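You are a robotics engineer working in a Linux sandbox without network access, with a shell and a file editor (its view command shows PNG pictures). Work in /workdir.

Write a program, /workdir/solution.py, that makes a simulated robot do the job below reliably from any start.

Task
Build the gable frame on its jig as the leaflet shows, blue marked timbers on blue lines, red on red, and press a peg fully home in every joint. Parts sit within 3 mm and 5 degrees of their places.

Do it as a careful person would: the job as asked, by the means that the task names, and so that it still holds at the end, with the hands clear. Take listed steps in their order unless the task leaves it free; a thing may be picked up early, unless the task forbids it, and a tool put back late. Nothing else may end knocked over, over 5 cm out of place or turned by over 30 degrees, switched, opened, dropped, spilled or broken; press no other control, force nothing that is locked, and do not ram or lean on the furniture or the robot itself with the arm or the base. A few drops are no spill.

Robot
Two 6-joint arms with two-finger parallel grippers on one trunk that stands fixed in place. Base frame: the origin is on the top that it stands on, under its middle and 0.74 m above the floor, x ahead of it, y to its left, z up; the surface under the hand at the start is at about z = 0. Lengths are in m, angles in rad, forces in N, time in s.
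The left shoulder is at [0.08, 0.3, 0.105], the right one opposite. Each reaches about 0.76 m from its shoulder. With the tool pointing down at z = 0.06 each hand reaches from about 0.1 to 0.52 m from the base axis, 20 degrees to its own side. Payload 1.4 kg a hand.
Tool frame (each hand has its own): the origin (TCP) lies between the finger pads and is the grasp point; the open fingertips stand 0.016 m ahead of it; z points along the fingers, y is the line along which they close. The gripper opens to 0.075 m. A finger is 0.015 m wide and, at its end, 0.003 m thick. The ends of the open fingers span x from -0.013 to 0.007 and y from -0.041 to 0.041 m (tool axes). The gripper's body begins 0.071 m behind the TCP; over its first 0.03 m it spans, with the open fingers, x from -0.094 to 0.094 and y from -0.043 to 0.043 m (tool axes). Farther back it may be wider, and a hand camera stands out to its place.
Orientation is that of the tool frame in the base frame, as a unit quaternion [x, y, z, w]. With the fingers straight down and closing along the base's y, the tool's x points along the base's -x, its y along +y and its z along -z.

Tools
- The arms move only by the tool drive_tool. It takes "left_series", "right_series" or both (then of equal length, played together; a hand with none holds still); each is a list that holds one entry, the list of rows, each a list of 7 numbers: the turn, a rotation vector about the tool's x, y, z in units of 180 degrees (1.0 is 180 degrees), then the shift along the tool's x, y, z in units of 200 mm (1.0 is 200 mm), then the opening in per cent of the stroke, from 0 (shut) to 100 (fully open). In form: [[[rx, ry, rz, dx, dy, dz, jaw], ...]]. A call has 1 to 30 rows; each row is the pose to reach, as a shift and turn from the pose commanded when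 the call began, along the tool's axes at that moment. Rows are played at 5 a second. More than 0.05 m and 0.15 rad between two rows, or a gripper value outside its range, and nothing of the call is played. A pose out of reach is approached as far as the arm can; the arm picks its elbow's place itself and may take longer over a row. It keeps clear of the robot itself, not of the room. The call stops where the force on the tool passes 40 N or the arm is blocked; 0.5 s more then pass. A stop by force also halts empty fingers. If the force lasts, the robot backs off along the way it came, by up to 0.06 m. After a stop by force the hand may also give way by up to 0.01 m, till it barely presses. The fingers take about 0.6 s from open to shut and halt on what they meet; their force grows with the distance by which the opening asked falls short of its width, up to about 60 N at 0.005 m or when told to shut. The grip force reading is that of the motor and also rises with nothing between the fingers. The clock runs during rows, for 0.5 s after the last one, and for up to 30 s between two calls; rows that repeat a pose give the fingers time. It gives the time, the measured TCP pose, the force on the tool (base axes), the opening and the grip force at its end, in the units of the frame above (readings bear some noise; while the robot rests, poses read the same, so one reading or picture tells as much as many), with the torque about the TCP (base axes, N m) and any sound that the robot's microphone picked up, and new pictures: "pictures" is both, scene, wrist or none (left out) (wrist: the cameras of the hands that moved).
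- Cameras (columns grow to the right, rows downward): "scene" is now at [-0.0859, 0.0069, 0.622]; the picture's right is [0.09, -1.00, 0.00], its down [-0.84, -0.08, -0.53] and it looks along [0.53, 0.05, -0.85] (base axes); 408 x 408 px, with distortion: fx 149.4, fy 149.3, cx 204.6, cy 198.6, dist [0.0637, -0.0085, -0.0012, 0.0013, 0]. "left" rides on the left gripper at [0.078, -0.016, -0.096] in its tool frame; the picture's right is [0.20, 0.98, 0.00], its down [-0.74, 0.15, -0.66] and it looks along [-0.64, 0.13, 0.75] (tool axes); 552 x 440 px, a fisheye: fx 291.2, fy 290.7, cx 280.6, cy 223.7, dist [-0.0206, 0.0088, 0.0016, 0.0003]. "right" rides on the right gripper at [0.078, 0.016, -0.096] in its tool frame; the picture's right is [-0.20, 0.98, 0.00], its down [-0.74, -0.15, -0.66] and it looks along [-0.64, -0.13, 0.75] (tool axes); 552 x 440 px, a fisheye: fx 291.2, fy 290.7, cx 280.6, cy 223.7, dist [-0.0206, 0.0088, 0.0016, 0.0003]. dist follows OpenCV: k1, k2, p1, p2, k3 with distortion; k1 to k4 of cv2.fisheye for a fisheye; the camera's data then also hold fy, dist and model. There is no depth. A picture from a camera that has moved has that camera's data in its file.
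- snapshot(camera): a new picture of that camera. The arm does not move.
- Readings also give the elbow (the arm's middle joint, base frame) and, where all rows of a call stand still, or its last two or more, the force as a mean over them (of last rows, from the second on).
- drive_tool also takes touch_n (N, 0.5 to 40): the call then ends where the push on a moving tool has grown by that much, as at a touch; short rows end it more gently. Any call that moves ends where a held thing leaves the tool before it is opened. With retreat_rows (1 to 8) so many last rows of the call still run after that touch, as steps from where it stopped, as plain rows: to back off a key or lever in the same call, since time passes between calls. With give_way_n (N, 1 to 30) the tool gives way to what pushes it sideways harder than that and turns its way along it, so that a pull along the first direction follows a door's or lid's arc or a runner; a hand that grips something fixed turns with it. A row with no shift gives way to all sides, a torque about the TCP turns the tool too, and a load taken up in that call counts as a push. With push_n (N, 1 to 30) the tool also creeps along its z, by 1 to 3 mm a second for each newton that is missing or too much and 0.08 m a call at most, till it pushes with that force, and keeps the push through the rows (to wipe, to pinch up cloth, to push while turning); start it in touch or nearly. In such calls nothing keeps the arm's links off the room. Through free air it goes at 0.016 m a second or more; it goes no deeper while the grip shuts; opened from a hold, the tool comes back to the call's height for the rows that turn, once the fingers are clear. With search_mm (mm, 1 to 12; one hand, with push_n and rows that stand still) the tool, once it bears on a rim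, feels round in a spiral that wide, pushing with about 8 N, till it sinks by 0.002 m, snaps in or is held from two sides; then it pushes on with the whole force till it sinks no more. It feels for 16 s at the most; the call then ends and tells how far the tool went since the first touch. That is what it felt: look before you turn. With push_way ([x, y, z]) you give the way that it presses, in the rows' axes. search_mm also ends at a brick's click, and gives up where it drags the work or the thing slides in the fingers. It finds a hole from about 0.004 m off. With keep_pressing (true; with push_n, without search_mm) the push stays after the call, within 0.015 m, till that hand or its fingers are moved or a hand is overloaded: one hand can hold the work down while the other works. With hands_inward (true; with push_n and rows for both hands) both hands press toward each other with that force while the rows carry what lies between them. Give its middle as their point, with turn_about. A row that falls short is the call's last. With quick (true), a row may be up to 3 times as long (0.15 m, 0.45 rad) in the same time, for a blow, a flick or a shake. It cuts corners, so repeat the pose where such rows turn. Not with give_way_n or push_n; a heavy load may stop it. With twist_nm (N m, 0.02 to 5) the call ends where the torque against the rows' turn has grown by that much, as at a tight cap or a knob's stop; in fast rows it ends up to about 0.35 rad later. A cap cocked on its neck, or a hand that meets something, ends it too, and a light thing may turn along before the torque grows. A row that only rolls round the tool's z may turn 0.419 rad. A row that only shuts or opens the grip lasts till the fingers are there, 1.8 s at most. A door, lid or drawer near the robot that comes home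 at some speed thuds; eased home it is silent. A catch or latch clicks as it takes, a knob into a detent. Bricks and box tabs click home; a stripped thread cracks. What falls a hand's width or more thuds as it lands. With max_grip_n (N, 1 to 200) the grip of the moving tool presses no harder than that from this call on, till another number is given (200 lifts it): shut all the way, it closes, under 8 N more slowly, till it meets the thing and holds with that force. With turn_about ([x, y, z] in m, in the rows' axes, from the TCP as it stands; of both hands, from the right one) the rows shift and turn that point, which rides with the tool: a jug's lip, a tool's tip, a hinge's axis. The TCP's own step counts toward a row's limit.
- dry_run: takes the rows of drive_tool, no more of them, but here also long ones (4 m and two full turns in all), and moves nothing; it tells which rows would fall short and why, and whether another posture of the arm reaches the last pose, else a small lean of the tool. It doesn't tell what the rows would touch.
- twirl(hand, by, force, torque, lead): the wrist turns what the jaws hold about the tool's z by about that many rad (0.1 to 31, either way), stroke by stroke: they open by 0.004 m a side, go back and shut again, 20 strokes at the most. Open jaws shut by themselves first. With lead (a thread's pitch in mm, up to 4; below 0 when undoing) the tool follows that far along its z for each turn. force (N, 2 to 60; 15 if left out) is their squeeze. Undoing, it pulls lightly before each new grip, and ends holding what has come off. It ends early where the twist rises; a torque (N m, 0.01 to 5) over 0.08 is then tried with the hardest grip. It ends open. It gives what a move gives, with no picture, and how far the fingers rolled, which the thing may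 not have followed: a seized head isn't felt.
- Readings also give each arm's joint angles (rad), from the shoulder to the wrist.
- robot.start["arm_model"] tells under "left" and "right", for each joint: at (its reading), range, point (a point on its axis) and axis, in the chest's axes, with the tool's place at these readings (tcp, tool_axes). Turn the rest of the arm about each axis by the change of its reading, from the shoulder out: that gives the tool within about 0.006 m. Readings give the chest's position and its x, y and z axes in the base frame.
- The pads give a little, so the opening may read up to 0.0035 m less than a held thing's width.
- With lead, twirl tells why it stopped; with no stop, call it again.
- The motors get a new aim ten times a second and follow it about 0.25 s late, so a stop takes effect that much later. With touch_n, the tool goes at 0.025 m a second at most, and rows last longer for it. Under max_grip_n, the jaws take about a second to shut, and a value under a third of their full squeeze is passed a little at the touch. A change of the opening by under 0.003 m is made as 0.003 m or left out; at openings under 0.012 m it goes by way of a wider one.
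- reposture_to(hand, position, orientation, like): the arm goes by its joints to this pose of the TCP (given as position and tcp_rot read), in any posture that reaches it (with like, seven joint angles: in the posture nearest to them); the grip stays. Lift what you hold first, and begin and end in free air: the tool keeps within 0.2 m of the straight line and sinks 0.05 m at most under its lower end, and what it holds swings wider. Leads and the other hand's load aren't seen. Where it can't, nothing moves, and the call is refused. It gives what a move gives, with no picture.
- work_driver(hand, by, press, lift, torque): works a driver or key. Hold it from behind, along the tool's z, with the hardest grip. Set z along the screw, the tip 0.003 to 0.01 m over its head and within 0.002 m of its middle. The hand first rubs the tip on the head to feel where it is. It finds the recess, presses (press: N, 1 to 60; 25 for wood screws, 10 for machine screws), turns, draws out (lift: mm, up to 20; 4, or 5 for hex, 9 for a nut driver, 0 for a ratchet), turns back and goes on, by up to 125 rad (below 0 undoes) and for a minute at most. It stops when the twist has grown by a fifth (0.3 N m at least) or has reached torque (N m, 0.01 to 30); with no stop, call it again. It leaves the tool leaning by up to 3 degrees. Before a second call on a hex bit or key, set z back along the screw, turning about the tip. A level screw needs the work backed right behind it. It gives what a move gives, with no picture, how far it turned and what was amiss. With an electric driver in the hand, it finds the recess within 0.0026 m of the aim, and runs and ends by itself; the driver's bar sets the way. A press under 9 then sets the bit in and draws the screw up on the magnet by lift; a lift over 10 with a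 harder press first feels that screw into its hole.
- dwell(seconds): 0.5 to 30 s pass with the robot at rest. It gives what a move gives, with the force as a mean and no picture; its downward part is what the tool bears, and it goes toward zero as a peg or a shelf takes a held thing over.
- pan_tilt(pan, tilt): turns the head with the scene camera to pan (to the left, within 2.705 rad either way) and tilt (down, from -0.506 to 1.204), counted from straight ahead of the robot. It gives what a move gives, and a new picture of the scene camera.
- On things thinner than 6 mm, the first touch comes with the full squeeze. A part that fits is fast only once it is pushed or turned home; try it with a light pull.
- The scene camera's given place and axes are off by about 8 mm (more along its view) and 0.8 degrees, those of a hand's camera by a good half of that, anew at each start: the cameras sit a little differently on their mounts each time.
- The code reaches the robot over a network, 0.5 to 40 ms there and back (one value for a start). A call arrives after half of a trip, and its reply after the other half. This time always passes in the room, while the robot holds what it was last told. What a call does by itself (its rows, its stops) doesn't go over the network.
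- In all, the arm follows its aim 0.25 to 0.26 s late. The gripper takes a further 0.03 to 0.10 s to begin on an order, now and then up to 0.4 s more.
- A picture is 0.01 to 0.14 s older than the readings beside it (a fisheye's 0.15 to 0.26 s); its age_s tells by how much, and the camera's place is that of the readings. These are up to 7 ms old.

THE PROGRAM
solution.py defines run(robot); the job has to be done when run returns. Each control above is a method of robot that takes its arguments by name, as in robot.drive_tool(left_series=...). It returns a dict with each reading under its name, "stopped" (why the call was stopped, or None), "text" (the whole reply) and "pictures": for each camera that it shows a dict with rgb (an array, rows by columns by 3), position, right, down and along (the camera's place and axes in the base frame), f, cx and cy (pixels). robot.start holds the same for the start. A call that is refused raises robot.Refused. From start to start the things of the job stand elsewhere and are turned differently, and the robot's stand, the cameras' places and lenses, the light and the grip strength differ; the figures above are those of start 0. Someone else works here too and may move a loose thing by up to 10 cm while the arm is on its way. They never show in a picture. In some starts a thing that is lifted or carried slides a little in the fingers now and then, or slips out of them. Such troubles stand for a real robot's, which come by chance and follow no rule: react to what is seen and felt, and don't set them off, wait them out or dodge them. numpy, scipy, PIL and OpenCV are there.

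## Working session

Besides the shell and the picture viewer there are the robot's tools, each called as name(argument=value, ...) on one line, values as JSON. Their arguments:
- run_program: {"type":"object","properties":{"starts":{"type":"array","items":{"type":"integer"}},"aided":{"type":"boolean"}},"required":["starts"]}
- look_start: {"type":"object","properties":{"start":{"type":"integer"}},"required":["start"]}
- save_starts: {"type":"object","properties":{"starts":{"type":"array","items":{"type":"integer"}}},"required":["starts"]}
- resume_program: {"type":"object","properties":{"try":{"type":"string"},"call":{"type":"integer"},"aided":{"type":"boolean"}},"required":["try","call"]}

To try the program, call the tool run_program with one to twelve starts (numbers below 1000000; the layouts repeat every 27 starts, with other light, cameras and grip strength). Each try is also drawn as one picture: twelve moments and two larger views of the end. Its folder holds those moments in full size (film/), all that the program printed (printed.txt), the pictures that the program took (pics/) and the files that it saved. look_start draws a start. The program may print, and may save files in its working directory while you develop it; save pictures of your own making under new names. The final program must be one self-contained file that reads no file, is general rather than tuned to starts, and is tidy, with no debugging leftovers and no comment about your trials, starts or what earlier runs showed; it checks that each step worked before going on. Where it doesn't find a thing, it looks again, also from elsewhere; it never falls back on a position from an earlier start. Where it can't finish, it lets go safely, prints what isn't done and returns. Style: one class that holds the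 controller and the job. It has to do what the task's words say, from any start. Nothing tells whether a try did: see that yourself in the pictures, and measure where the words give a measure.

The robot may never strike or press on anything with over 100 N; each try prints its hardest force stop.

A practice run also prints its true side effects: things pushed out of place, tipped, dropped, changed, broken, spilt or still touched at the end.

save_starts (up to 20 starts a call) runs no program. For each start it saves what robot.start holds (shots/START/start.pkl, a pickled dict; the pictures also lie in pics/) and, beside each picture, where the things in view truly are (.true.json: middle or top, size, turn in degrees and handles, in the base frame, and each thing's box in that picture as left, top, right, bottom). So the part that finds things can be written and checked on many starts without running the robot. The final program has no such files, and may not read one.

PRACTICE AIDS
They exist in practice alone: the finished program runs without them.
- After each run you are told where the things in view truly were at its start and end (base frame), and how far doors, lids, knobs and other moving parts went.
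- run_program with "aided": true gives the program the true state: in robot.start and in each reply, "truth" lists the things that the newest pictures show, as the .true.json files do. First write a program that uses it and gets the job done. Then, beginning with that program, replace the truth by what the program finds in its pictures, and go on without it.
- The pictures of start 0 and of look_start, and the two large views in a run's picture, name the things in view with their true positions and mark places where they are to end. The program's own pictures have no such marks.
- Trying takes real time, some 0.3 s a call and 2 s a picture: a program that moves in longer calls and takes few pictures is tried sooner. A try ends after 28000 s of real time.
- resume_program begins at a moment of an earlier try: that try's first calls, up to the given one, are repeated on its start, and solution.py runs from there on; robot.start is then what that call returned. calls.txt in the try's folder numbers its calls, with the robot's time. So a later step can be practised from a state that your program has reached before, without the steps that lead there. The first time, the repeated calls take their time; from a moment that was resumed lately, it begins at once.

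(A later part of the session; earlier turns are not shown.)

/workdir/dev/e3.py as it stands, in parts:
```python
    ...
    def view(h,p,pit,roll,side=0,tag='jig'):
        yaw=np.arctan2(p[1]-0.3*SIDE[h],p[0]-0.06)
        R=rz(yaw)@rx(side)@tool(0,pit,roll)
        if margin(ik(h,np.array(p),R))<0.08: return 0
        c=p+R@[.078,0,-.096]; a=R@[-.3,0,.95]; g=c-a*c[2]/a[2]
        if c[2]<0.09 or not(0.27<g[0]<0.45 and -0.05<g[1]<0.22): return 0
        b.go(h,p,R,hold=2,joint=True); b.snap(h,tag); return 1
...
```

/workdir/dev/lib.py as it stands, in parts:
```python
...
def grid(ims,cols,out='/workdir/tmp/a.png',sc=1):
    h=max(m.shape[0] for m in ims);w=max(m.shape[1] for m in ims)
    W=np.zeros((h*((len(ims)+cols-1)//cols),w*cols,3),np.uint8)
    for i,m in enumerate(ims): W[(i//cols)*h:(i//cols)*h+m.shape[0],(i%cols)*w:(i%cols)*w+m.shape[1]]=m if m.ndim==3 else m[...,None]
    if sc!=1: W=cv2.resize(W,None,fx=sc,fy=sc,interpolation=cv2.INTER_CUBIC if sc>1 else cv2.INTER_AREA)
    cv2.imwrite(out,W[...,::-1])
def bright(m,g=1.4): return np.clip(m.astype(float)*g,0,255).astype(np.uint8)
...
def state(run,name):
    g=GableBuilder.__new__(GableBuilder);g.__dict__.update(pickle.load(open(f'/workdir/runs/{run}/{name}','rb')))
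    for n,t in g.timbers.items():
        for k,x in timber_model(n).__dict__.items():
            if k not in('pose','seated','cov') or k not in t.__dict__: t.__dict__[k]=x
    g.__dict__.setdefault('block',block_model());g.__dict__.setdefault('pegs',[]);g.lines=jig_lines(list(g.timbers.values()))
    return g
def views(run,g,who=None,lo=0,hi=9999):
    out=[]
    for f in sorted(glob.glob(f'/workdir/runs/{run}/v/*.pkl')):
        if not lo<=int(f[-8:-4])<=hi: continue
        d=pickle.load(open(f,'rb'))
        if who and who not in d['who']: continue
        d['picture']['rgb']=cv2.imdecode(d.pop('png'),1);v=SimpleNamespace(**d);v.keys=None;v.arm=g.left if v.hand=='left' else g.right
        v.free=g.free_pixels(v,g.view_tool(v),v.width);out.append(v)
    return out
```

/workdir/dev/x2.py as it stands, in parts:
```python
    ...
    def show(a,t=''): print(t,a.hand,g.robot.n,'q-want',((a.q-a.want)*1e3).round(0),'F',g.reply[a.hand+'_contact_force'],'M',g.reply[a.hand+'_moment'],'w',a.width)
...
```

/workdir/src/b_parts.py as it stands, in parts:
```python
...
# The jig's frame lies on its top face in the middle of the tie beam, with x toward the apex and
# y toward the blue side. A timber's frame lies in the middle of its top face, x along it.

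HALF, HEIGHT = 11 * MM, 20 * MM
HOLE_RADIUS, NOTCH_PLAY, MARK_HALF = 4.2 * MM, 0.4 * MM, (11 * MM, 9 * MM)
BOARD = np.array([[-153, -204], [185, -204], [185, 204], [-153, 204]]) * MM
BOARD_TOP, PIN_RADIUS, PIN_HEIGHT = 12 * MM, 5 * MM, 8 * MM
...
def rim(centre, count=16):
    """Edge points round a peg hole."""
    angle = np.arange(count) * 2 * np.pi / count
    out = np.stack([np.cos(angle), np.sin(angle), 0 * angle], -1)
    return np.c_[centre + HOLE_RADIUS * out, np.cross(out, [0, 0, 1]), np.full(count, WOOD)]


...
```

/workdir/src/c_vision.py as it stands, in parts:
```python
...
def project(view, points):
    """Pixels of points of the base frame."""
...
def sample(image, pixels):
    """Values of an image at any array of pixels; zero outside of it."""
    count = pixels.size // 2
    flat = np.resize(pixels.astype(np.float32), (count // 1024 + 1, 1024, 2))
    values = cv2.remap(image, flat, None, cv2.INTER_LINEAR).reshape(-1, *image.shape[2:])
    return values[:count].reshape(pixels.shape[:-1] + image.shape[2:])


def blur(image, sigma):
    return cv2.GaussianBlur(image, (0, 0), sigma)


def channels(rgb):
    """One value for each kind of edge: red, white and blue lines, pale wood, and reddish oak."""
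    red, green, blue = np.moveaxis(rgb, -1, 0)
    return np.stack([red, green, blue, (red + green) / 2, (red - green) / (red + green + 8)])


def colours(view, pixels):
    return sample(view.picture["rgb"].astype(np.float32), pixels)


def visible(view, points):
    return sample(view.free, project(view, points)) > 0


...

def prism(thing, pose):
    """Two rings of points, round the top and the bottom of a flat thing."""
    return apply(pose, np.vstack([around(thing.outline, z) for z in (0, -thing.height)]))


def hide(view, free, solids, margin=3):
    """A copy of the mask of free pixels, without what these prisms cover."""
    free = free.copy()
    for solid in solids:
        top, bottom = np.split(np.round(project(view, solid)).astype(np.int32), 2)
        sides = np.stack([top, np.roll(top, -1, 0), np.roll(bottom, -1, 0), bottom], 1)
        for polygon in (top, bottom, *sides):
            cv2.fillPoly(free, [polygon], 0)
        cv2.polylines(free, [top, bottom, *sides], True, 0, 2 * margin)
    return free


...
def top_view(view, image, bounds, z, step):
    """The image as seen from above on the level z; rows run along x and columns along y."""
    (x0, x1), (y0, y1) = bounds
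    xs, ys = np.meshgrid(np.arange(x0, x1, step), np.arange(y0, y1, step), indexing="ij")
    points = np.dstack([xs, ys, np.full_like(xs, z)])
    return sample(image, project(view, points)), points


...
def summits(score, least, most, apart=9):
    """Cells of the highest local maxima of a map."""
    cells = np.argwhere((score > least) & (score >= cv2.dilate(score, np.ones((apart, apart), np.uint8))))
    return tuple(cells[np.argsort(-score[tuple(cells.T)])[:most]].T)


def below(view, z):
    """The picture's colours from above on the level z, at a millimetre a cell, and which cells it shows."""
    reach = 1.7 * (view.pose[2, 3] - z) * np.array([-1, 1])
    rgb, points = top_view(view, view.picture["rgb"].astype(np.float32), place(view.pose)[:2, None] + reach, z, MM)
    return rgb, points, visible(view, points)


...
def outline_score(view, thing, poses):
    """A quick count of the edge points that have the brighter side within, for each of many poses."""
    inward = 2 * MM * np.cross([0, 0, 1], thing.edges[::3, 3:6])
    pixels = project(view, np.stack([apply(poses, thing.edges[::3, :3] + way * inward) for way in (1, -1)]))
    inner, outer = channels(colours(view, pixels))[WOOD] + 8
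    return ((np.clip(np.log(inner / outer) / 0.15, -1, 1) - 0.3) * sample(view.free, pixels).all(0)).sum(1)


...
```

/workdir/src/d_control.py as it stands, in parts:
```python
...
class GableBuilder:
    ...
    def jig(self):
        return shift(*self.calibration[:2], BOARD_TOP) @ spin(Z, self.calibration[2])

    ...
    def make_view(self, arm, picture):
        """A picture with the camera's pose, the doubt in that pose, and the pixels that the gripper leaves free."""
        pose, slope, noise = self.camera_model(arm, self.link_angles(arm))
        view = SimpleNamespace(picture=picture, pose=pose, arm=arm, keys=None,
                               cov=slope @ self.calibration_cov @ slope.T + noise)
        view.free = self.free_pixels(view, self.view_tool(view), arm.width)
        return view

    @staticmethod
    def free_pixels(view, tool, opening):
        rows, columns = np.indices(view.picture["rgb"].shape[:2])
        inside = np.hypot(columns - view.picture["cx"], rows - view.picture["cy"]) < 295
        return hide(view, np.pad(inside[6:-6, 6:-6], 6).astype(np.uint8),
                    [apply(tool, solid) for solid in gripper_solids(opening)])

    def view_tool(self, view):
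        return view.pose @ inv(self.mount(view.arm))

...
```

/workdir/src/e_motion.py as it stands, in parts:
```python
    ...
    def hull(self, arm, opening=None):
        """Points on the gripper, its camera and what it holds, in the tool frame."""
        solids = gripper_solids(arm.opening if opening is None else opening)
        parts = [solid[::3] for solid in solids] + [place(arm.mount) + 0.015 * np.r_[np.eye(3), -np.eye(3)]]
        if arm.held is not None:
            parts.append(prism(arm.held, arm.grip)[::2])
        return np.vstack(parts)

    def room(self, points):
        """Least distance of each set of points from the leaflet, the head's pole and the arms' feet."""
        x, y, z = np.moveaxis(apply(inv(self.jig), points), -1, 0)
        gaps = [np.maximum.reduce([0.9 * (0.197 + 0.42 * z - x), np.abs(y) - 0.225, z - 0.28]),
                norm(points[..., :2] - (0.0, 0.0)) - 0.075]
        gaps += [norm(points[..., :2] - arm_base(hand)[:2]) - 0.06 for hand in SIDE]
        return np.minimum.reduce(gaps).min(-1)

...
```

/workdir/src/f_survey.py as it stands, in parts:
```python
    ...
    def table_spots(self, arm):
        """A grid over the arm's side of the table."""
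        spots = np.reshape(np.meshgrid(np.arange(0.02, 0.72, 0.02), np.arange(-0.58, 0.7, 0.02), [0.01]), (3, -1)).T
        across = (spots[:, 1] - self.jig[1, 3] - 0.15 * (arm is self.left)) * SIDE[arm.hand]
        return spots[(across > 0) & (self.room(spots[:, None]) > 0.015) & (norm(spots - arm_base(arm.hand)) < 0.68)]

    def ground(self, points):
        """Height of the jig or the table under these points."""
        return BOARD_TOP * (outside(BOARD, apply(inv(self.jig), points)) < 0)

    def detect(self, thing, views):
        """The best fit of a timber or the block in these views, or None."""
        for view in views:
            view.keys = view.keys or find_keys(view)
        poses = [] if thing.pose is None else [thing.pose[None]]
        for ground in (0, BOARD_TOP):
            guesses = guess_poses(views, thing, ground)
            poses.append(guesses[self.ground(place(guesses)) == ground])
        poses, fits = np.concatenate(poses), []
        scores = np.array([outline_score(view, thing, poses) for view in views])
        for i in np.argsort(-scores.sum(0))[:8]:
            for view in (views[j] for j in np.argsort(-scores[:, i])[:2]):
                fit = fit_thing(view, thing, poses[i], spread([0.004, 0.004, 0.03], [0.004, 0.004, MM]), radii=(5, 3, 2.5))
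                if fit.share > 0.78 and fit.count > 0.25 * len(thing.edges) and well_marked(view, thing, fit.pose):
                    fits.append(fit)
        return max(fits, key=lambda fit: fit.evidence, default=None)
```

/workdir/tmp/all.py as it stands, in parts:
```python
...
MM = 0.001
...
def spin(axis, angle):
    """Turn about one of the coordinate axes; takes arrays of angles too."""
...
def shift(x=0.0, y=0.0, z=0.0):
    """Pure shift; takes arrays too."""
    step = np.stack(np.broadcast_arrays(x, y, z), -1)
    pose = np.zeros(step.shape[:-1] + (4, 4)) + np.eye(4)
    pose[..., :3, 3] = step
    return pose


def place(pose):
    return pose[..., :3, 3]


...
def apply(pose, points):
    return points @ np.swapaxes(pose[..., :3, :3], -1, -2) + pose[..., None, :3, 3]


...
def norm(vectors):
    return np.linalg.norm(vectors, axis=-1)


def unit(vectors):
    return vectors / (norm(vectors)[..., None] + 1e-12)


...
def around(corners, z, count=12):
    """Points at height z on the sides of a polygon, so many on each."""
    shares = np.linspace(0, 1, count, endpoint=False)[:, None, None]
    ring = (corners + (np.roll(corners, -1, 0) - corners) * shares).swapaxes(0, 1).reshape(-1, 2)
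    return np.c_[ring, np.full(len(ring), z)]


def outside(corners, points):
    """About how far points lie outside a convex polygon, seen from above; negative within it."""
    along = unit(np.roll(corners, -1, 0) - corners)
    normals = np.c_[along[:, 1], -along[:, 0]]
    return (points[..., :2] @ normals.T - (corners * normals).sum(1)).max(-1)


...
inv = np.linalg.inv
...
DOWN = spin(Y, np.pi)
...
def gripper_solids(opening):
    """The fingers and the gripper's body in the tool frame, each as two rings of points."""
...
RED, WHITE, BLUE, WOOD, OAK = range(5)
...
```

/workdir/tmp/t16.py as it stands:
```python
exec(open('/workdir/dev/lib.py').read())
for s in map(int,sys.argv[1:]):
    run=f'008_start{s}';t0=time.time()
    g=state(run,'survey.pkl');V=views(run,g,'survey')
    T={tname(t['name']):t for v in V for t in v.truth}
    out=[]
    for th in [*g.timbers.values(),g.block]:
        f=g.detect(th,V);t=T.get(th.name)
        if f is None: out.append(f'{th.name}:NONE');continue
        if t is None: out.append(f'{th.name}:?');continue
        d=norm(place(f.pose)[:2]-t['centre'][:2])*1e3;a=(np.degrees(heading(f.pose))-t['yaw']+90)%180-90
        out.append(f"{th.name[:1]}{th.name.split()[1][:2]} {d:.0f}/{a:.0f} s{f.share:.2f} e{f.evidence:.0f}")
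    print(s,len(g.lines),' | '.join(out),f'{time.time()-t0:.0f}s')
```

```bash
cd /workdir && python3 - <<'E'
s=open('src/c_vision.py').read()
s=s.replace("np.log(inner / outer) / 0.15, -1, 1) - 0.3)","np.log(inner / outer) / 0.15, -1, 1) - 0.5)")
open('src/c_vision.py','w').write(s)
s=open('src/f_survey.py').read()
s=s.replace("np.argsort(-scores.sum(0))[:8]","np.argsort(-np.sort(scores, 0)[-2:].sum(0))[:10]")
open('src/f_survey.py','w').write(s)
E
python3 tmp/t16.py 0 2 3 4 5 6 7 8 11 12 13 | sed 's/ s[01]\.[0-9]* e[0-9]*//g'
cat > tmp/t18.py <<'E'
exec(open('/workdir/dev/lib.py').read())
ims=[]
for s in map(int,sys.argv[1:]):
    run=f'008_start{s}'
    g=state(run,'survey.pkl');V=[v for v in views(run,g,'survey') if v.hand=='right']
    S=W=C=0
    for v in V:
        rgb,P=top_view(v,v.picture['rgb'].astype(np.float32),((-.03,.72),(-.55,.2)),.0065,MM)
        d=P-place(v.pose);w=visible(v,P)*np.clip(-unit(d)[...,2]-.55,0,1)**2
        S=S+rgb*w[...,None];W=W+w;C=C+channels(rgb)[OAK]*w
    ims.append(bright(S/(W[...,None]+1e-6),1.5)[::-1,::-1]);ims.append(np.clip((C/(W+1e-6)-.05)*800,0,255).astype(np.uint8)[::-1,::-1])
grid(ims,4,sc=.6)
E
python3 tmp/t18.py 0 3 5 11
```

```text
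0 500 tbe 15/0 | bpo 15/0 | rpo 8/0 | bbr 7/1 | rbr 21/1 | bra 10/2 | rra 13/1 | cbe 21/1 | pbl 6/-89 27s
2 500 tbe 10/0 | bpo 12/1 | rpo 8/1 | bbr 4/1 | rbr 14/1 | bra 5/1 | rra 10/1 | cbe 14/0 | peg block:? 14s
3 500 tbe 7/0 | bpo 6/-0 | rpo 6/-0 | bbr 8/-0 | rbr 8/-1 | bra 8/0 | rra 6/-1 | cbe 4/-0 | peg block:? 19s
4 500 tbe 11/1 | bpo 8/-0 | rpo 8/1 | bbr 10/0 | rbr 12/1 | bra 11/-0 | rra 10/0 | cbe 9/0 | pbl 9/-90 22s
5 500 tbe 11/-1 | bpo 18/-1 | rpo 12/-1 | bbr 11/-2 | rbr 19/-1 | bra 11/-1 | rra 11/-2 | cbe 14/-2 | pbl 15/88 20s
6 500 tbe 8/0 | bpo 11/1 | rpo 8/1 | bbr 2/0 | rbr 9/0 | bra 4/0 | rra 8/1 | cbe 14/0 | peg block:? 17s
7 500 tbe 7/1 | bpo 7/0 | rpo 11/1 | bbr 11/1 | rbr 7/0 | bra 11/0 | rra 7/1 | cbe 6/0 | pbl 11/-90 17s
8 500 tbe 8/1 | bpo 15/1 | rpo 7/1 | bbr 4/1 | rbr 10/1 | bra 6/1 | rra 13/1 | cbe 14/0 | peg block:? 21s
11 500 tbe 11/-1 | bpo 10/-1 | rpo 7/-0 | bbr 6/-1 | rbr 11/-1 | bra 7/-1 | rra 12/-1 | cbe 10/-0 | peg block:? 25s
12 500 tbe 12/1 | bpo 11/1 | rpo 11/1 | bbr 4/1 | rbr 13/1 | bra 5/1 | rra 12/1 | cbe 12/1 | pbl 6/-89 23s
13 500 tbe 4/0 | bpo 5/0 | rpo 7/1 | bbr 4/0 | rbr 5/0 | bra 5/0 | rra 6/0 | cbe 6/-0 | pbl 3/-90 23s
```

View /workdir/tmp/a.png

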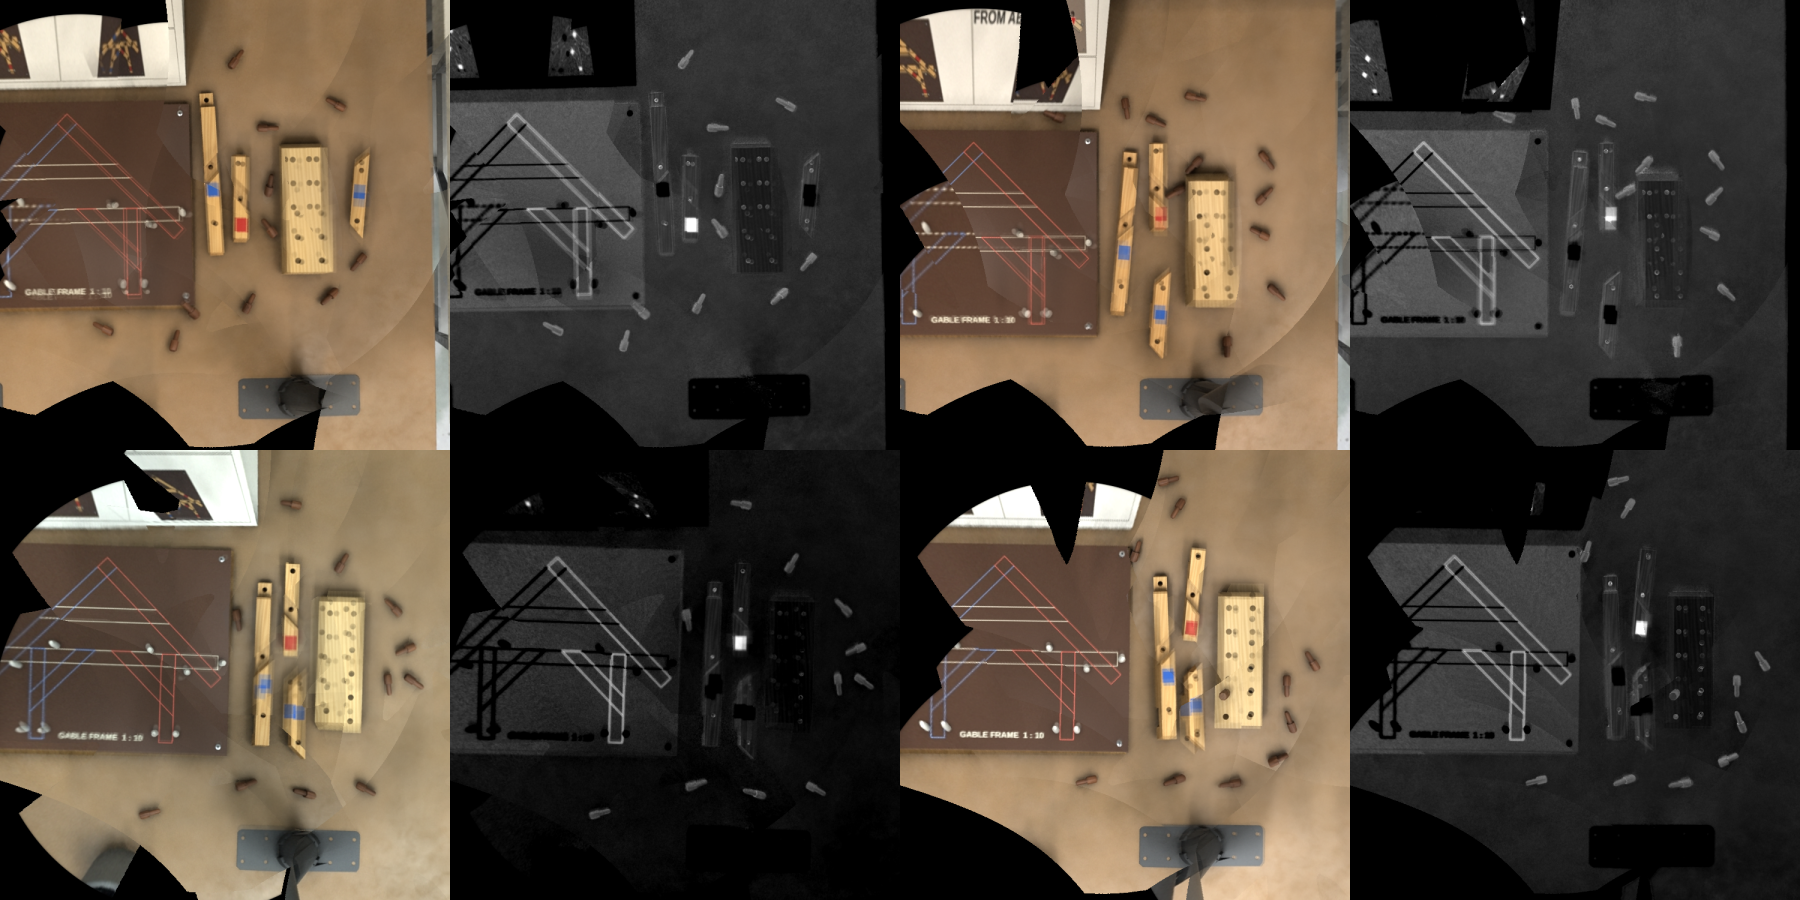

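```bash
cd /workdir && python3 - <<'E'
s=open('src/b_parts.py').read()
s=s.replace("BOARD = np.array","HEAD, SHANK, HEAD_RADIUS, SHANK_RADIUS, TIP_RADIUS = np.array([17, 18, 6.5, 4, 2.6]) * MM\nBOARD = np.array",1)
s=s.replace("A timber's frame lies in the middle of its top face, x along it.","A timber's frame lies in the middle of its top face, x along it.\n# A peg's frame lies on its axis where the head meets the shank, with z toward the tip.")
s+='''

def peg_outline():
    """Edge points of a peg's silhouette as rows of place and direction: across, in depth, and along the peg."""
    rows = [(side * radius, 0, z * MM, 0, 0, side) for side in (1, -1)
            for radius, stations in ((HEAD_RADIUS, range(-14, 0, 3)), (SHANK_RADIUS, range(5, 15, 3))) for z in stations]
    for z, radius, way, angles in ((-HEAD, HEAD_RADIUS, -1, (-0.8, -0.4, 0, 0.4, 0.8)),
                                   (0, HEAD_RADIUS, 1, (-1, 1)), (SHANK, TIP_RADIUS, 1, (-0.6, 0, 0.6))):
        rows += [(radius * np.sin(a), way * radius * np.cos(a), z, -way * np.cos(a), np.sin(a), 0) for a in angles]
    return np.array(rows)


PEG_OUTLINE = peg_outline()


def new_peg(pose):
    return SimpleNamespace(name="peg", pose=pose, seated=False, tries=0)


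def lying(x, y, z, yaw, tilt=0.0):
    """Pose of a peg whose tip points along the heading yaw, and down by tilt."""
    return shift(x, y, z) @ spin(Z, yaw) @ spin(Y, np.pi / 2 + np.asarray(tilt))


def solids(thing, pose):
    """The thing as prisms, each given by the ring of points round either of its ends."""
    if thing.name != "peg":
        return [apply(pose, np.vstack([around(thing.outline, z) for z in (0, -thing.height)]))]
    ring = rim(0, 8)[:, :3] / HOLE_RADIUS
    return [apply(pose, np.vstack([radius * ring, radius * ring + (0, 0, end)]))
            for radius, end in ((HEAD_RADIUS, -HEAD), (SHANK_RADIUS, SHANK))]
'''
open('src/b_parts.py','w').write(s)
s=open('src/c_vision.py').read()
old=s[s.index('def prism('):s.index('def hide(')]
s=s.replace(old,'')
s=s.replace("def hide(view, free, solids, margin=3):","def hide(view, free, prisms, margin=3):").replace("    for solid in solids:\n        top, bottom = np.split(np.round(project(view, solid))","    for prism in prisms:\n        top, bottom = np.split(np.round(project(view, prism))")
s+='''

def silhouette(view, poses):
    """The edge points of a peg's outline as the camera sees it, for one pose or many."""
    along, ray = poses[..., :3, 2], unit(place(poses) - place(view.pose))
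    across = unit(np.cross(ray, along))
    depth = np.cross(across, along) * np.where((along * ray).sum(-1, keepdims=True) > 0, 1, -1)
    axes = np.stack([across, depth, along], -2)
    points = PEG_OUTLINE[:, :3] @ axes + place(poses)[..., None, :]
    return np.concatenate([points, PEG_OUTLINE[:, 3:] @ axes, np.full_like(points[..., :1], OAK)], -1)


def peg_score(view, poses, part=slice(None)):
    """How clearly the picture is redder within a peg's outline than round it, from -1 to 1."""
    edges = silhouette(view, poses)[..., part, :]
    inward = 1.3 * MM * unit(np.cross(place(view.pose) - edges[..., :3], edges[..., 3:6]))
    pixels = project(view, np.stack([edges[..., :3] + inward, edges[..., :3] - inward]))
    inner, outer = sample(view.oak, pixels)
    shown = sample(view.free, pixels).all(0)
    return (np.tanh((inner - outer) / 0.045) * shown).sum(-1) / np.maximum(shown.sum(-1), 0.5 * shown.shape[-1])


def peg_spots(view):
    """Places of small reddish patches, with thin lines and wide areas left out."""
    rgb, points, shown = below(view, 10 * MM)
    small, wide = (cv2.getStructuringElement(cv2.MORPH_ELLIPSE, (size, size)) for size in (6, 27))
    patches = cv2.morphologyEx(np.minimum(blur(channels(rgb)[OAK], 1), 0.45), cv2.MORPH_OPEN, small)
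    patches = blur(cv2.morphologyEx(np.where(shown, patches, np.median(patches[shown])), cv2.MORPH_TOPHAT, wide), 3)
    steep = -unit(points - place(view.pose))[..., 2] > 0.55
    return points[summits(patches * steep, 0.025, 20, 19)]


def search_peg(views, spot, rest, rng):
    """The pose of a peg near a spot that best fits the views, and its score; rest gives the height of a flat one."""
    scale = np.array([6 * MM, 6 * MM, 4 * MM, 0.5, 0.2])
    tries = np.r_[spot, 0, 0] + scale * rng.normal(size=(2400, 5))
    tries[:, 3] = rng.uniform(-np.pi, np.pi, len(tries))
    for _ in range(7):
        flat = rng.random(len(tries)) < 0.5
        tries[flat, 2], tries[flat, 4] = rest(tries[flat, :2]), 0
        poses = lying(*tries.T)
        score = np.sort([peg_score(view, poses) for view in views], 0)[-3:].mean(0)
        order = np.argsort(0.05 * ~flat - score)[:30]
        best, scale = (poses[order[0]], score[order[0]]), 0.6 * scale
        tries = np.vstack([tries[order], np.repeat(tries[order], 15, 0) + scale * rng.normal(size=(450, 5))])
    return best
'''
open('src/c_vision.py','w').write(s)
s=open('src/e_motion.py').read()
s=s.replace('''        solids = gripper_solids(arm.opening if opening is None else opening)
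        parts = [solid[::3] for solid in solids] + [place(arm.mount) + 0.015 * np.r_[np.eye(3), -np.eye(3)]]
        if arm.held is not None:
            parts.append(prism(arm.held, arm.grip)[::2])
        return np.vstack(parts)''','''        parts = [solid[::3] for solid in gripper_solids(arm.opening if opening is None else opening)]
        parts += [] if arm.held is None else [solid[::2] for solid in solids(arm.held, arm.grip)]
        return np.vstack(parts + [place(arm.mount) + 0.015 * np.r_[np.eye(3), -np.eye(3)]])''')
open('src/e_motion.py','w').write(s)
s=open('src/d_control.py').read()
s=s.replace("        view.free = self.free_pixels(view, self.view_tool(view), arm.width)\n","        view.free = self.free_pixels(view, self.view_tool(view), arm.width)\n        view.oak = channels(blur(picture[\"rgb\"].astype(np.float32), 0.8))[OAK]\n")
open('src/d_control.py','w').write(s)
s=open('dev/lib.py').read()
s=s.replace("v.keys=None;","v.keys=None;v.oak=channels(blur(v.picture['rgb'].astype(np.float32),.8))[OAK];")
open('dev/lib.py','w').write(s)
s=open('src/f_survey.py').read()
s=s.replace('''        return BOARD_TOP * (outside(BOARD, apply(inv(self.jig), points)) < 0)''','''        return BOARD_TOP * (outside(BOARD, (points[..., :2] - self.jig[:2, 3]) @ self.jig[:2, :2]) < 0)''')
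s+='''
    def best_views(self, views, spot, most):
        """The views that show a spot most steeply."""
        patch = spot + 3 * rim(0, 4)[:, :3]
        merits = [visible(view, patch).mean() * -unit(spot - place(view.pose))[2] for view in views]
        return [views[i] for i in np.argsort(merits)[::-1][:most] if merits[i] > 0.5]

    def detect_pegs(self, views):
        """All loose pegs that these views show."""
        found = []
        for hole in apply(self.block.pose, self.block.holes) if self.block.pose is not None else ():
            poses = shift(*(hole + np.outer(np.arange(0, 10, 2), [0, 0, MM])).T) @ DOWN
            scores = [peg_score(view, poses, PEG_OUTLINE[:, 2] <= 0) for view in self.best_views(views, hole, 3)]
            if scores and np.mean(scores, 0).max() > 0.5:
                found.append((2.0, poses[np.mean(scores, 0).argmax()]))
        spots = np.vstack([peg_spots(view) for view in views])
        spots = spots[self.room(spots[:, None]) > -0.005]
        near = norm(spots[:, None] - spots) < 8 * MM
        for spot in spots[~np.triu(near, 1).any(0)]:
            chosen = self.best_views(views, spot, 4)
            if chosen:
                found.append(search_peg(chosen, spot, lambda at: self.ground(at) + HEAD_RADIUS, self.rng)[::-1])
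        pegs = []
        for score, pose in sorted(found, key=lambda item: -item[0]):
            if score > 0.3 and all(norm(place(pose) - place(peg.pose))[...] > 14 * MM for peg in pegs):
                pegs.append(new_peg(pose))
                pegs[-1].score = score
        return pegs
'''
open('src/f_survey.py','w').write(s)
E
cat > tmp/t19.py <<'E'
exec(open('/workdir/dev/lib.py').read())
for s in map(int,sys.argv[1:]):
    run=f'008_start{s}';t0=time.time()
    g=state(run,'survey.pkl');V=[v for v in views(run,g,'survey') if v.hand=='right']
    g.block.pose=g.detect(g.block,V).pose
    T=list({tuple(t['centre']):t for v in V for t in v.truth if 'oak' in t['name']}.values());C=np.array([t['centre'] for t in T])
    P=g.detect_pegs(V);out=[];used=set()
    for p in P:
        d=norm(C[:,:2]-place(p.pose)[:2]);i=d.argmin();t=T[i];a=p.pose[:3,2]
        if d[i]<.022 and i not in used:
            used.add(i);dy=(np.degrees(np.arctan2(a[1],a[0]))-t['yaw']+180)%360-180
            out.append(f"{p.score:.2f}:{dy:.0f}"+(f"[z{p.pose[2,3]*1e3:.0f} t{np.degrees(np.arccos(-a[2])):.0f} | z{t['centre'][2]*1e3:.0f} t{t['tilt']}]" if abs(a[2])>.01 or t['centre'][2]>.008 else ''))
        else: out.append(f"FALSE{p.score:.2f}{(place(p.pose)*1e3).round()}")
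    print(s,len(T),' '.join(out),'MISSED',[T[i] for i in range(len(T)) if i not in used],f'{time.time()-t0:.0f}s')
E
python3 tmp/t19.py 0 3 5 11
```

```text
0 11 FALSE0.90[ -50. -535.    8.] 0.90:1 FALSE0.89[ 343. -203.   19.] 0.89:1 FALSE0.87[ -66. -408.   16.] 0.82:0 0.82:0[z8 t82 | z7 t90] 0.82:3 0.80:2 0.79:1 0.79:1 FALSE0.78[ -57. -323.   11.] 0.78:-2 FALSE0.77[ -93. -328.    7.] 0.76:3 0.76:-112[z11 t111 | z11 t110] FALSE0.73[448. 143.  16.] FALSE0.73[ -74. -337.   15.] FALSE0.72[344. 167.  14.] FALSE0.65[239. 195.   7.] FALSE0.64[ -85. -416.    7.] FALSE0.62[-121. -360.    7.] FALSE0.61[ -67. -392.    7.] FALSE0.61[ -84. -395.    7.] FALSE0.60[493. 106.  11.] FALSE0.60[360. 181.  19.] FALSE0.60[277. 199.   4.] FALSE0.58[263. -32.  19.] FALSE0.58[365. -81.   8.] FALSE0.57[435.  23.   9.] FALSE0.57[335. 182.  19.] FALSE0.56[ -74. -489.    7.] FALSE0.56[304. -14.  13.] FALSE0.55[291. -35.  12.] FALSE0.55[386. 208.  11.] FALSE0.55[329. -12.   9.] FALSE0.54[360.  34.  12.] FALSE0.54[475. 114.  17.] FALSE0.53[357. -12.  10.] FALSE0.53[361.  61.  16.] FALSE0.53[-106. -514.   14.] FALSE0.52[241. -15.  10.] FALSE0.50[ -96. -436.    7.] FALSE0.50[461.  26.  12.] FALSE0.50[379. -58.  15.] FALSE0.50[358. -28.  11.] FALSE0.49[264. 203.  19.] FALSE0.48[435. 167.   8.] FALSE0.48[ -96. -474.    7.] FALSE0.47[ 394. -384.   17.] FALSE0.47[ 357. -201.    7.] FALSE0.46[352. -53.  19.] FALSE0.46[455.  52.  13.] FALSE0.46[344. -94.  19.] FALSE0.44[428.  65.  10.] FALSE0.43[435. 124.  11.] FALSE0.43[485.  52.  19.] FALSE0.43[238. -32.  19.] FALSE0.42[372. 133.  19.] FALSE0.42[395. 193.  15.] FALSE0.42[284. -12.  19.] FALSE0.41[ 354. -111.    8.] FALSE0.41[324. -95.  19.] FALSE0.40[ 166. -604.    7.] FALSE0.40[330.  26.  13.] FALSE0.40[ 244. -521.   -1.] FALSE0.39[402.  -3.  19.] FALSE0.39[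 420. -394.    7.] FALSE0.37[ 134. -602.    7.] FALSE0.37[447.  96.  19.] FALSE0.37[  29. -521.   12.] FALSE0.37[ 772. -488.    7.] FALSE0.32[ 467. -518.   -2.] FALSE0.32[ 425. -150.    7.] FALSE0.32[ 408. -148.    7.] FALSE0.30[ 369. -390.    7.] MISSED [] 37s
3 11 FALSE0.89[ 369. -237.    8.] FALSE0.89[ -55. -536.   10.] 0.87:-1[z4 t84 | z7 t90] 0.85:-0 0.83:-0 0.82:0 0.82:-0 0.80:-1 0.78:0 0.77:0 FALSE0.76[306. 141.  21.] FALSE0.76[282. 179.  14.] FALSE0.73[256. 189.   6.] 0.72:89 FALSE0.67[197. 175.  19.] FALSE0.66[257. -39.  14.] 0.65:3 FALSE0.65[348. 168.   6.] FALSE0.65[323. 162.   5.] FALSE0.63[315. -92.  12.] FALSE0.61[313.  85.  11.] FALSE0.60[309. -37.  10.] FALSE0.59[ -94. -363.   17.] FALSE0.58[310. -55.  15.] FALSE0.57[390.  15.   8.] FALSE0.56[-125. -508.    7.] FALSE0.55[307. 123.  19.] FALSE0.54[313.  46.  19.] FALSE0.54[407. 127.  13.] FALSE0.54[310. -21.  11.] FALSE0.53[286. -90.   5.] FALSE0.52[316.  21.  11.] FALSE0.52[ -70. -528.    7.] FALSE0.51[239. -17.  12.] FALSE0.50[ 200. -676.    7.] FALSE0.49[342. -65.   7.] FALSE0.48[-108. -421.    7.] FALSE0.47[275. -19.  19.] FALSE0.47[440.  93.  16.] FALSE0.45[ -97. -476.    7.] FALSE0.45[401.  87.  19.] FALSE0.44[ 296. -104.   19.] FALSE0.43[380.  48.  16.] FALSE0.42[380. 112.  19.] FALSE0.40[391.  -8.  19.] FALSE0.39[ 205. -222.    7.] FALSE0.39[ 408. -272.    7.] FALSE0.39[ 708. -520.    7.] FALSE0.39[ 170. -631.    7.] FALSE0.39[ 146. -613.   -1.] FALSE0.37[ 229. -227.    7.] FALSE0.37[379. 155.  19.] FALSE0.37[  98. -611.   -1.] FALSE0.37[402.  72.  19.] FALSE0.37[ 267. -527.   -1.] FALSE0.35[181. -17.  19.] FALSE0.35[ 324. -172.    7.] FALSE0.35[ 382. -522.    7.] FALSE0.31[ 124. -606.    7.] MISSED [{'name': 'oak peg', 'centre': [0.533, -0.053, 0.006], 'size': [0.013, 0.013, 0.035], 'yaw': -20.0,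 'tilt': 90, 'foot_top_z': [-0.002, 0.015]}] 35s
5 11 FALSE0.89[ -67. -498.   12.] 0.85:-1 0.85:-2 0.84:-1[z4 t93 | z7 t90] 0.84:-2 FALSE0.82[ 408. -288.   15.] 0.82:-1 FALSE0.82[ -96. -304.   15.] 0.82:-1 0.81:-1 FALSE0.80[401. 127.   6.] 0.79:-2 0.78:-2 0.75:-1 FALSE0.73[ -80. -368.    7.] FALSE0.72[447.  97.  11.] FALSE0.71[348. 131.  10.] FALSE0.70[374. 131.  10.] FALSE0.70[256. 138.   7.] 0.67:-4 FALSE0.67[-101. -378.    7.] FALSE0.66[311. 130.  12.] FALSE0.65[444. -44.   8.] FALSE0.65[359. -59.  19.] FALSE0.63[382. 176.   8.] FALSE0.62[467.  73.  14.] FALSE0.62[370.  38.   7.] FALSE0.62[383.   8.   5.] FALSE0.61[-160. -325.    7.] FALSE0.61[-131. -319.    7.] FALSE0.60[377. -20.   6.] FALSE0.60[261. 125.  19.] FALSE0.59[337. -67.   8.] FALSE0.59[507.  41.   7.] FALSE0.59[  26. -667.   14.] FALSE0.58[329. 106.  14.] FALSE0.57[434. 134.  19.] FALSE0.55[451.  82.  19.] FALSE0.55[378. 101.   6.] FALSE0.55[351. -92.   3.] FALSE0.55[ 278. -282.    7.] FALSE0.54[ 362. -149.   15.] FALSE0.54[-132. -474.    9.] FALSE0.53[324. -79.   9.] FALSE0.52[247. -70.  10.] FALSE0.52[496.  36.  19.] FALSE0.52[271. -88.  11.] FALSE0.52[ 364. -108.   10.] FALSE0.51[359. -78.  19.] FALSE0.51[374.  77.   3.] FALSE0.51[303. -70.   6.] FALSE0.50[-111. -439.    7.] FALSE0.50[ 340. -133.    9.] FALSE0.49[524.  22.  12.] FALSE0.48[ 338. -160.   10.] FALSE0.48[377. -97.  10.] FALSE0.48[337.  91.  19.] FALSE0.47[368. -28.  19.] FALSE0.46[446.  63.   9.] FALSE0.46[ 333. -224.   12.] FALSE0.45[509.  -7.   7.] FALSE0.43[246. -87.  13.] FALSE0.42[524.   4.  10.] FALSE0.42[369.  52.  22.] FALSE0.39[  99. -685.    7.] FALSE0.39[ -43. -564.    7.] FALSE0.39[ 349. -236.    7.] FALSE0.37[ 310. -575.    7.] FALSE0.36[439.   1.  11.] FALSE0.36[  81. -684.    7.] FALSE0.35[ 334. -290.    7.] FALSE0.33[ 310.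 -282.    7.] FALSE0.32[ 279. -303.   19.] FALSE0.32[ 542. -187.   -1.] FALSE0.31[ 669. -595.   -5.] MISSED [] 44s
11 8 FALSE2.00[ 320. -349.   26.] FALSE0.91[ -80. -567.    3.] 0.90:-0 FALSE0.87[ 367. -487.    7.] FALSE0.87[ -55. -356.   16.] 0.86:1 0.84:-1 0.84:-1 FALSE0.83[ 326. -445.    7.] FALSE0.83[ 436. -286.   15.] 0.82:-1 FALSE0.82[ -86. -311.   13.] 0.81:-3 FALSE0.79[ 422. -283.   23.] FALSE0.79[264. 139.   5.] FALSE0.78[254. 125.  19.] 0.75:-2 FALSE0.69[ -70. -373.    7.] FALSE0.68[446. -42.   9.] FALSE0.68[318. 124.  19.] FALSE0.68[377. 102.   8.] FALSE0.68[465.  75.  19.] FALSE0.67[ 374. -145.    8.] FALSE0.67[349. 122.  19.] FALSE0.65[368.  34.  12.] 0.65:0 FALSE0.64[ -91. -384.    7.] FALSE0.62[-122. -327.    7.] FALSE0.61[364. -58.  19.] FALSE0.60[484.  67.   7.] FALSE0.58[ -90. -362.    7.] FALSE0.58[377.   6.   9.] FALSE0.57[251. -71.  11.] FALSE0.57[527.  15.  12.] FALSE0.56[ -69. -516.    7.] FALSE0.55[512.  26.  15.] FALSE0.55[367. -31.  19.] FALSE0.54[-138. -540.    7.] FALSE0.54[ 291. -273.   12.] FALSE0.53[247. -88.  19.] FALSE0.52[332. -90.   9.] FALSE0.52[321. -67.   8.] FALSE0.52[277. -88.   7.] FALSE0.52[  37. -676.    9.] FALSE0.51[ -97. -438.   13.] FALSE0.51[318. -89.   8.] FALSE0.50[ 342. -144.    8.] FALSE0.50[446.  98.  15.] FALSE0.49[441.  68.  12.] FALSE0.48[298. -71.   9.] FALSE0.48[-123. -481.    7.] FALSE0.46[354. 100.  19.] FALSE0.46[388. -90.   9.] FALSE0.45[ 365. -109.   19.] FALSE0.45[439.  23.  15.] FALSE0.44[ 317. -275.    7.] FALSE0.44[439.  53.  14.] FALSE0.44[-107. -428.    7.] FALSE0.43[ 328. -362.   20.] FALSE0.42[464. -14.  19.] FALSE0.41[ 351. -282.    7.] FALSE0.40[385.  70.  19.] FALSE0.38[386.  43.  19.] FALSE0.38[ 333. -574.    7.] FALSE0.38[-142. -388.    7.] FALSE0.38[ 242. -699.    7.] FALSE0.35[ -41. -427.    7.]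 FALSE0.35[ 186. -660.    7.] FALSE0.34[ 261. -277.    7.] FALSE0.33[ 326. -377.    8.] FALSE0.33[ 297. -359.   11.] FALSE0.33[ 321. -343.    7.] FALSE0.32[ 464. -283.    7.] FALSE0.31[ -41. -454.    7.] FALSE0.31[  -1. -573.    7.] MISSED [] 47s
```

```bash
cd /workdir && cat > tmp/t20.py <<'E'
exec(open('/workdir/dev/lib.py').read())
for s in (0,2,3,4,5,6,7,8,11,12,13):
    run=f'008_start{s}'
    g=state(run,'survey.pkl');VV=views(run,g,'survey')
    for arm in g.arms[::-1]:
        V=[v for v in VV if v.arm is arm]
        sp=g.table_spots(arm);sp=sp[g.ground(sp)==0]
        tab=[np.median(sample(v.oak,project(v,sp))[visible(v,sp)&(-unit(sp-place(v.pose))[:,2]>.6)]) for v in V]
        bp=apply(g.jig,np.c_[np.random.uniform(-.15,.18,(400,2)),np.zeros(400)])
        bo=[np.percentile(sample(v.oak,project(v,bp))[m],80) for v in V if (m:=visible(v,bp)&(-unit(bp-place(v.pose))[:,2]>.6)).sum()>30]
        t0=np.nanmedian(tab);o=f'{s} {arm.hand} table {t0:.3f} ({np.nanmin(tab)-t0:.2f},{np.nanmax(tab)-t0:.2f}) board {(np.array(bo)-t0).round(2)}'
        if arm is g.right:
            T=list({tuple(t['centre']):t for v in V for t in v.truth if 'oak' in t['name']}.values());vals=[]
            spots=np.vstack([peg_spots(v) for v in V])
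            for t in T:
                d=norm(spots[:,:2]-t['centre'][:2])
                if d.min()>.02: o+=' nospot';continue
                p=spots[d.argmin()];ch=g.best_views(V,p,3)
                P,sc=search_peg(ch,p,lambda at:g.ground(at)+HEAD_RADIUS,g.rng)
                pts=apply(P,np.outer(np.arange(-14,15,3),[0,0,MM]))
                vals+= [np.percentile(sample(v.oak,project(v,pts))[visible(v,pts)],(25,75))-t0 for v in ch]
            vals=np.array(vals);o+=f' peg lo {np.percentile(vals[:,0],(0,10,50)).round(2)} hi {np.percentile(vals[:,1],(50,100)).round(2)}'
        print(o)
E
python3 tmp/t20.py 2>&1 | grep -v -i "warn\|ret = \|return _"
```

```text
0 right table 0.108 (-0.02,0.01) board [0.08 0.05 0.05 0.05 0.05] nospot peg lo [0.03 0.05 0.07] hi [0.08 0.11]
0 left table 0.099 (-0.01,0.01) board [0.05 0.05 0.04 0.01]
2 right table 0.091 (-0.01,0.01) board [0.05 0.05 0.05 0.05] peg lo [-0.09  0.04  0.07] hi [0.08 0.1 ]
2 left table 0.099 (-0.01,0.00) board [0.05 0.03]
3 right table 0.112 (-0.02,0.01) board [0.06 0.05 0.05 0.08 0.05] peg lo [0.03 0.05 0.06] hi [0.07 0.11]
3 left table 0.119 (-0.01,0.00) board [0.05 0.05 0.03]
4 right table 0.085 (-0.02,0.01) board [0.06 0.05 0.05 0.05 0.05] peg lo [0.04 0.04 0.06] hi [0.08 0.1 ]
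4 left table 0.115 (-0.02,0.00) board [0.04 0.02]
5 right table 0.063 (-0.01,0.02) board [0.05 0.05 0.05 0.04 0.05] peg lo [0.   0.04 0.06] hi [0.08 0.09]
5 left table 0.088 (-0.01,0.01) board [0.05 0.05]
6 right table 0.106 (-0.02,0.01) board [0.06 0.05 0.05 0.06 0.05 0.05] peg lo [0.03 0.04 0.06] hi [0.08 0.1 ]
6 left table 0.119 (-0.01,0.00) board [0.03 0.05]
7 right table 0.107 (-0.02,0.01) board [0.05 0.05 0.05] nospot nospot peg lo [0.03 0.05 0.07] hi [0.09 0.1 ]
7 left table 0.117 (-0.01,0.01) board [0.05 0.05 0.02]
8 right table 0.101 (-0.02,0.02) board [0.06 0.05 0.05 0.08 0.06] peg lo [0.04 0.05 0.06] hi [0.07 0.11]
8 left table 0.119 (-0.01,0.00) board [0.05 0.02]
11 right table 0.087 (-0.01,0.01) board [0.05 0.05 0.05 0.05] peg lo [0.03 0.05 0.07] hi [0.08 0.1 ]
11 left table 0.090 (-0.01,0.01) board [0.04 0.05 0.06]
12 right table 0.081 (-0.01,0.01) board [0.05 0.05 0.05 0.06 0.05] peg lo [0.03 0.05 0.06] hi [0.08 0.1 ]
12 left table 0.100 (-0.01,0.00) board [0.05 0.02 0.04]
13 right table 0.100 (-0.02,0.01) board [0.05 0.05 0.05 0.1  0.04] peg lo [0.03 0.05 0.07] hi [0.08 0.1 ]
13 left table 0.082 (-0.01,0.00) board [0.05 0.02 0.02 0.04]
```

```bash
cd /workdir && cat > tmp/t21.py <<'E'
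exec(open('/workdir/dev/lib.py').read())
ims=[]
for s,spot in ((0,(.2,-.112,.012)),(3,(.528,-.05,.007)),(3,(.395,-.275,.01)),(11,(.32,-.349,.03)),(11,(.55,-.175,.01)),(5,(.44,-.19,.007))):
    run=f'008_start{s}'
    g=state(run,'survey.pkl');V=[v for v in views(run,g,'survey') if v.hand=='right']
    for v in g.best_views(V,np.array(spot),2):
        u=project(v,np.array(spot)).astype(int);crop=lambda m:np.pad(m,((45,45),(45,45))+((0,0),)*(m.ndim-2))[u[1]:u[1]+90,u[0]:u[0]+90]
        rgb=blur(v.picture['rgb'].astype(np.float32),.8);r,gr,b=np.moveaxis(rgb,-1,0)
        ims.append(np.vstack([crop(bright(v.picture['rgb'],1.7)),np.dstack([crop(np.clip((v.oak-.03)*1100,0,255).astype(np.uint8))]*3),np.dstack([crop(np.clip((r-gr)*5,0,255).astype(np.uint8))]*3)]))
        if s==0:
            for n,p in (('peg',(.18,.03,.012)),('board',(.26,-.05,.012)),('table',(.15,-.05,0))): print(n,colours(v,project(v,np.array([p]))))
grid(ims,6,sc=3)
E
python3 tmp/t21.py
```

```text
peg [[67.719 53.561 36.438]]
board [[51.812 37.182 27.713]]
table [[103.062  81.812  57.812]]
peg [[71.562 57.531 41.   ]]
board [[50.766 36.766 28.766]]
table [[109.459  87.886  63.   ]]
```

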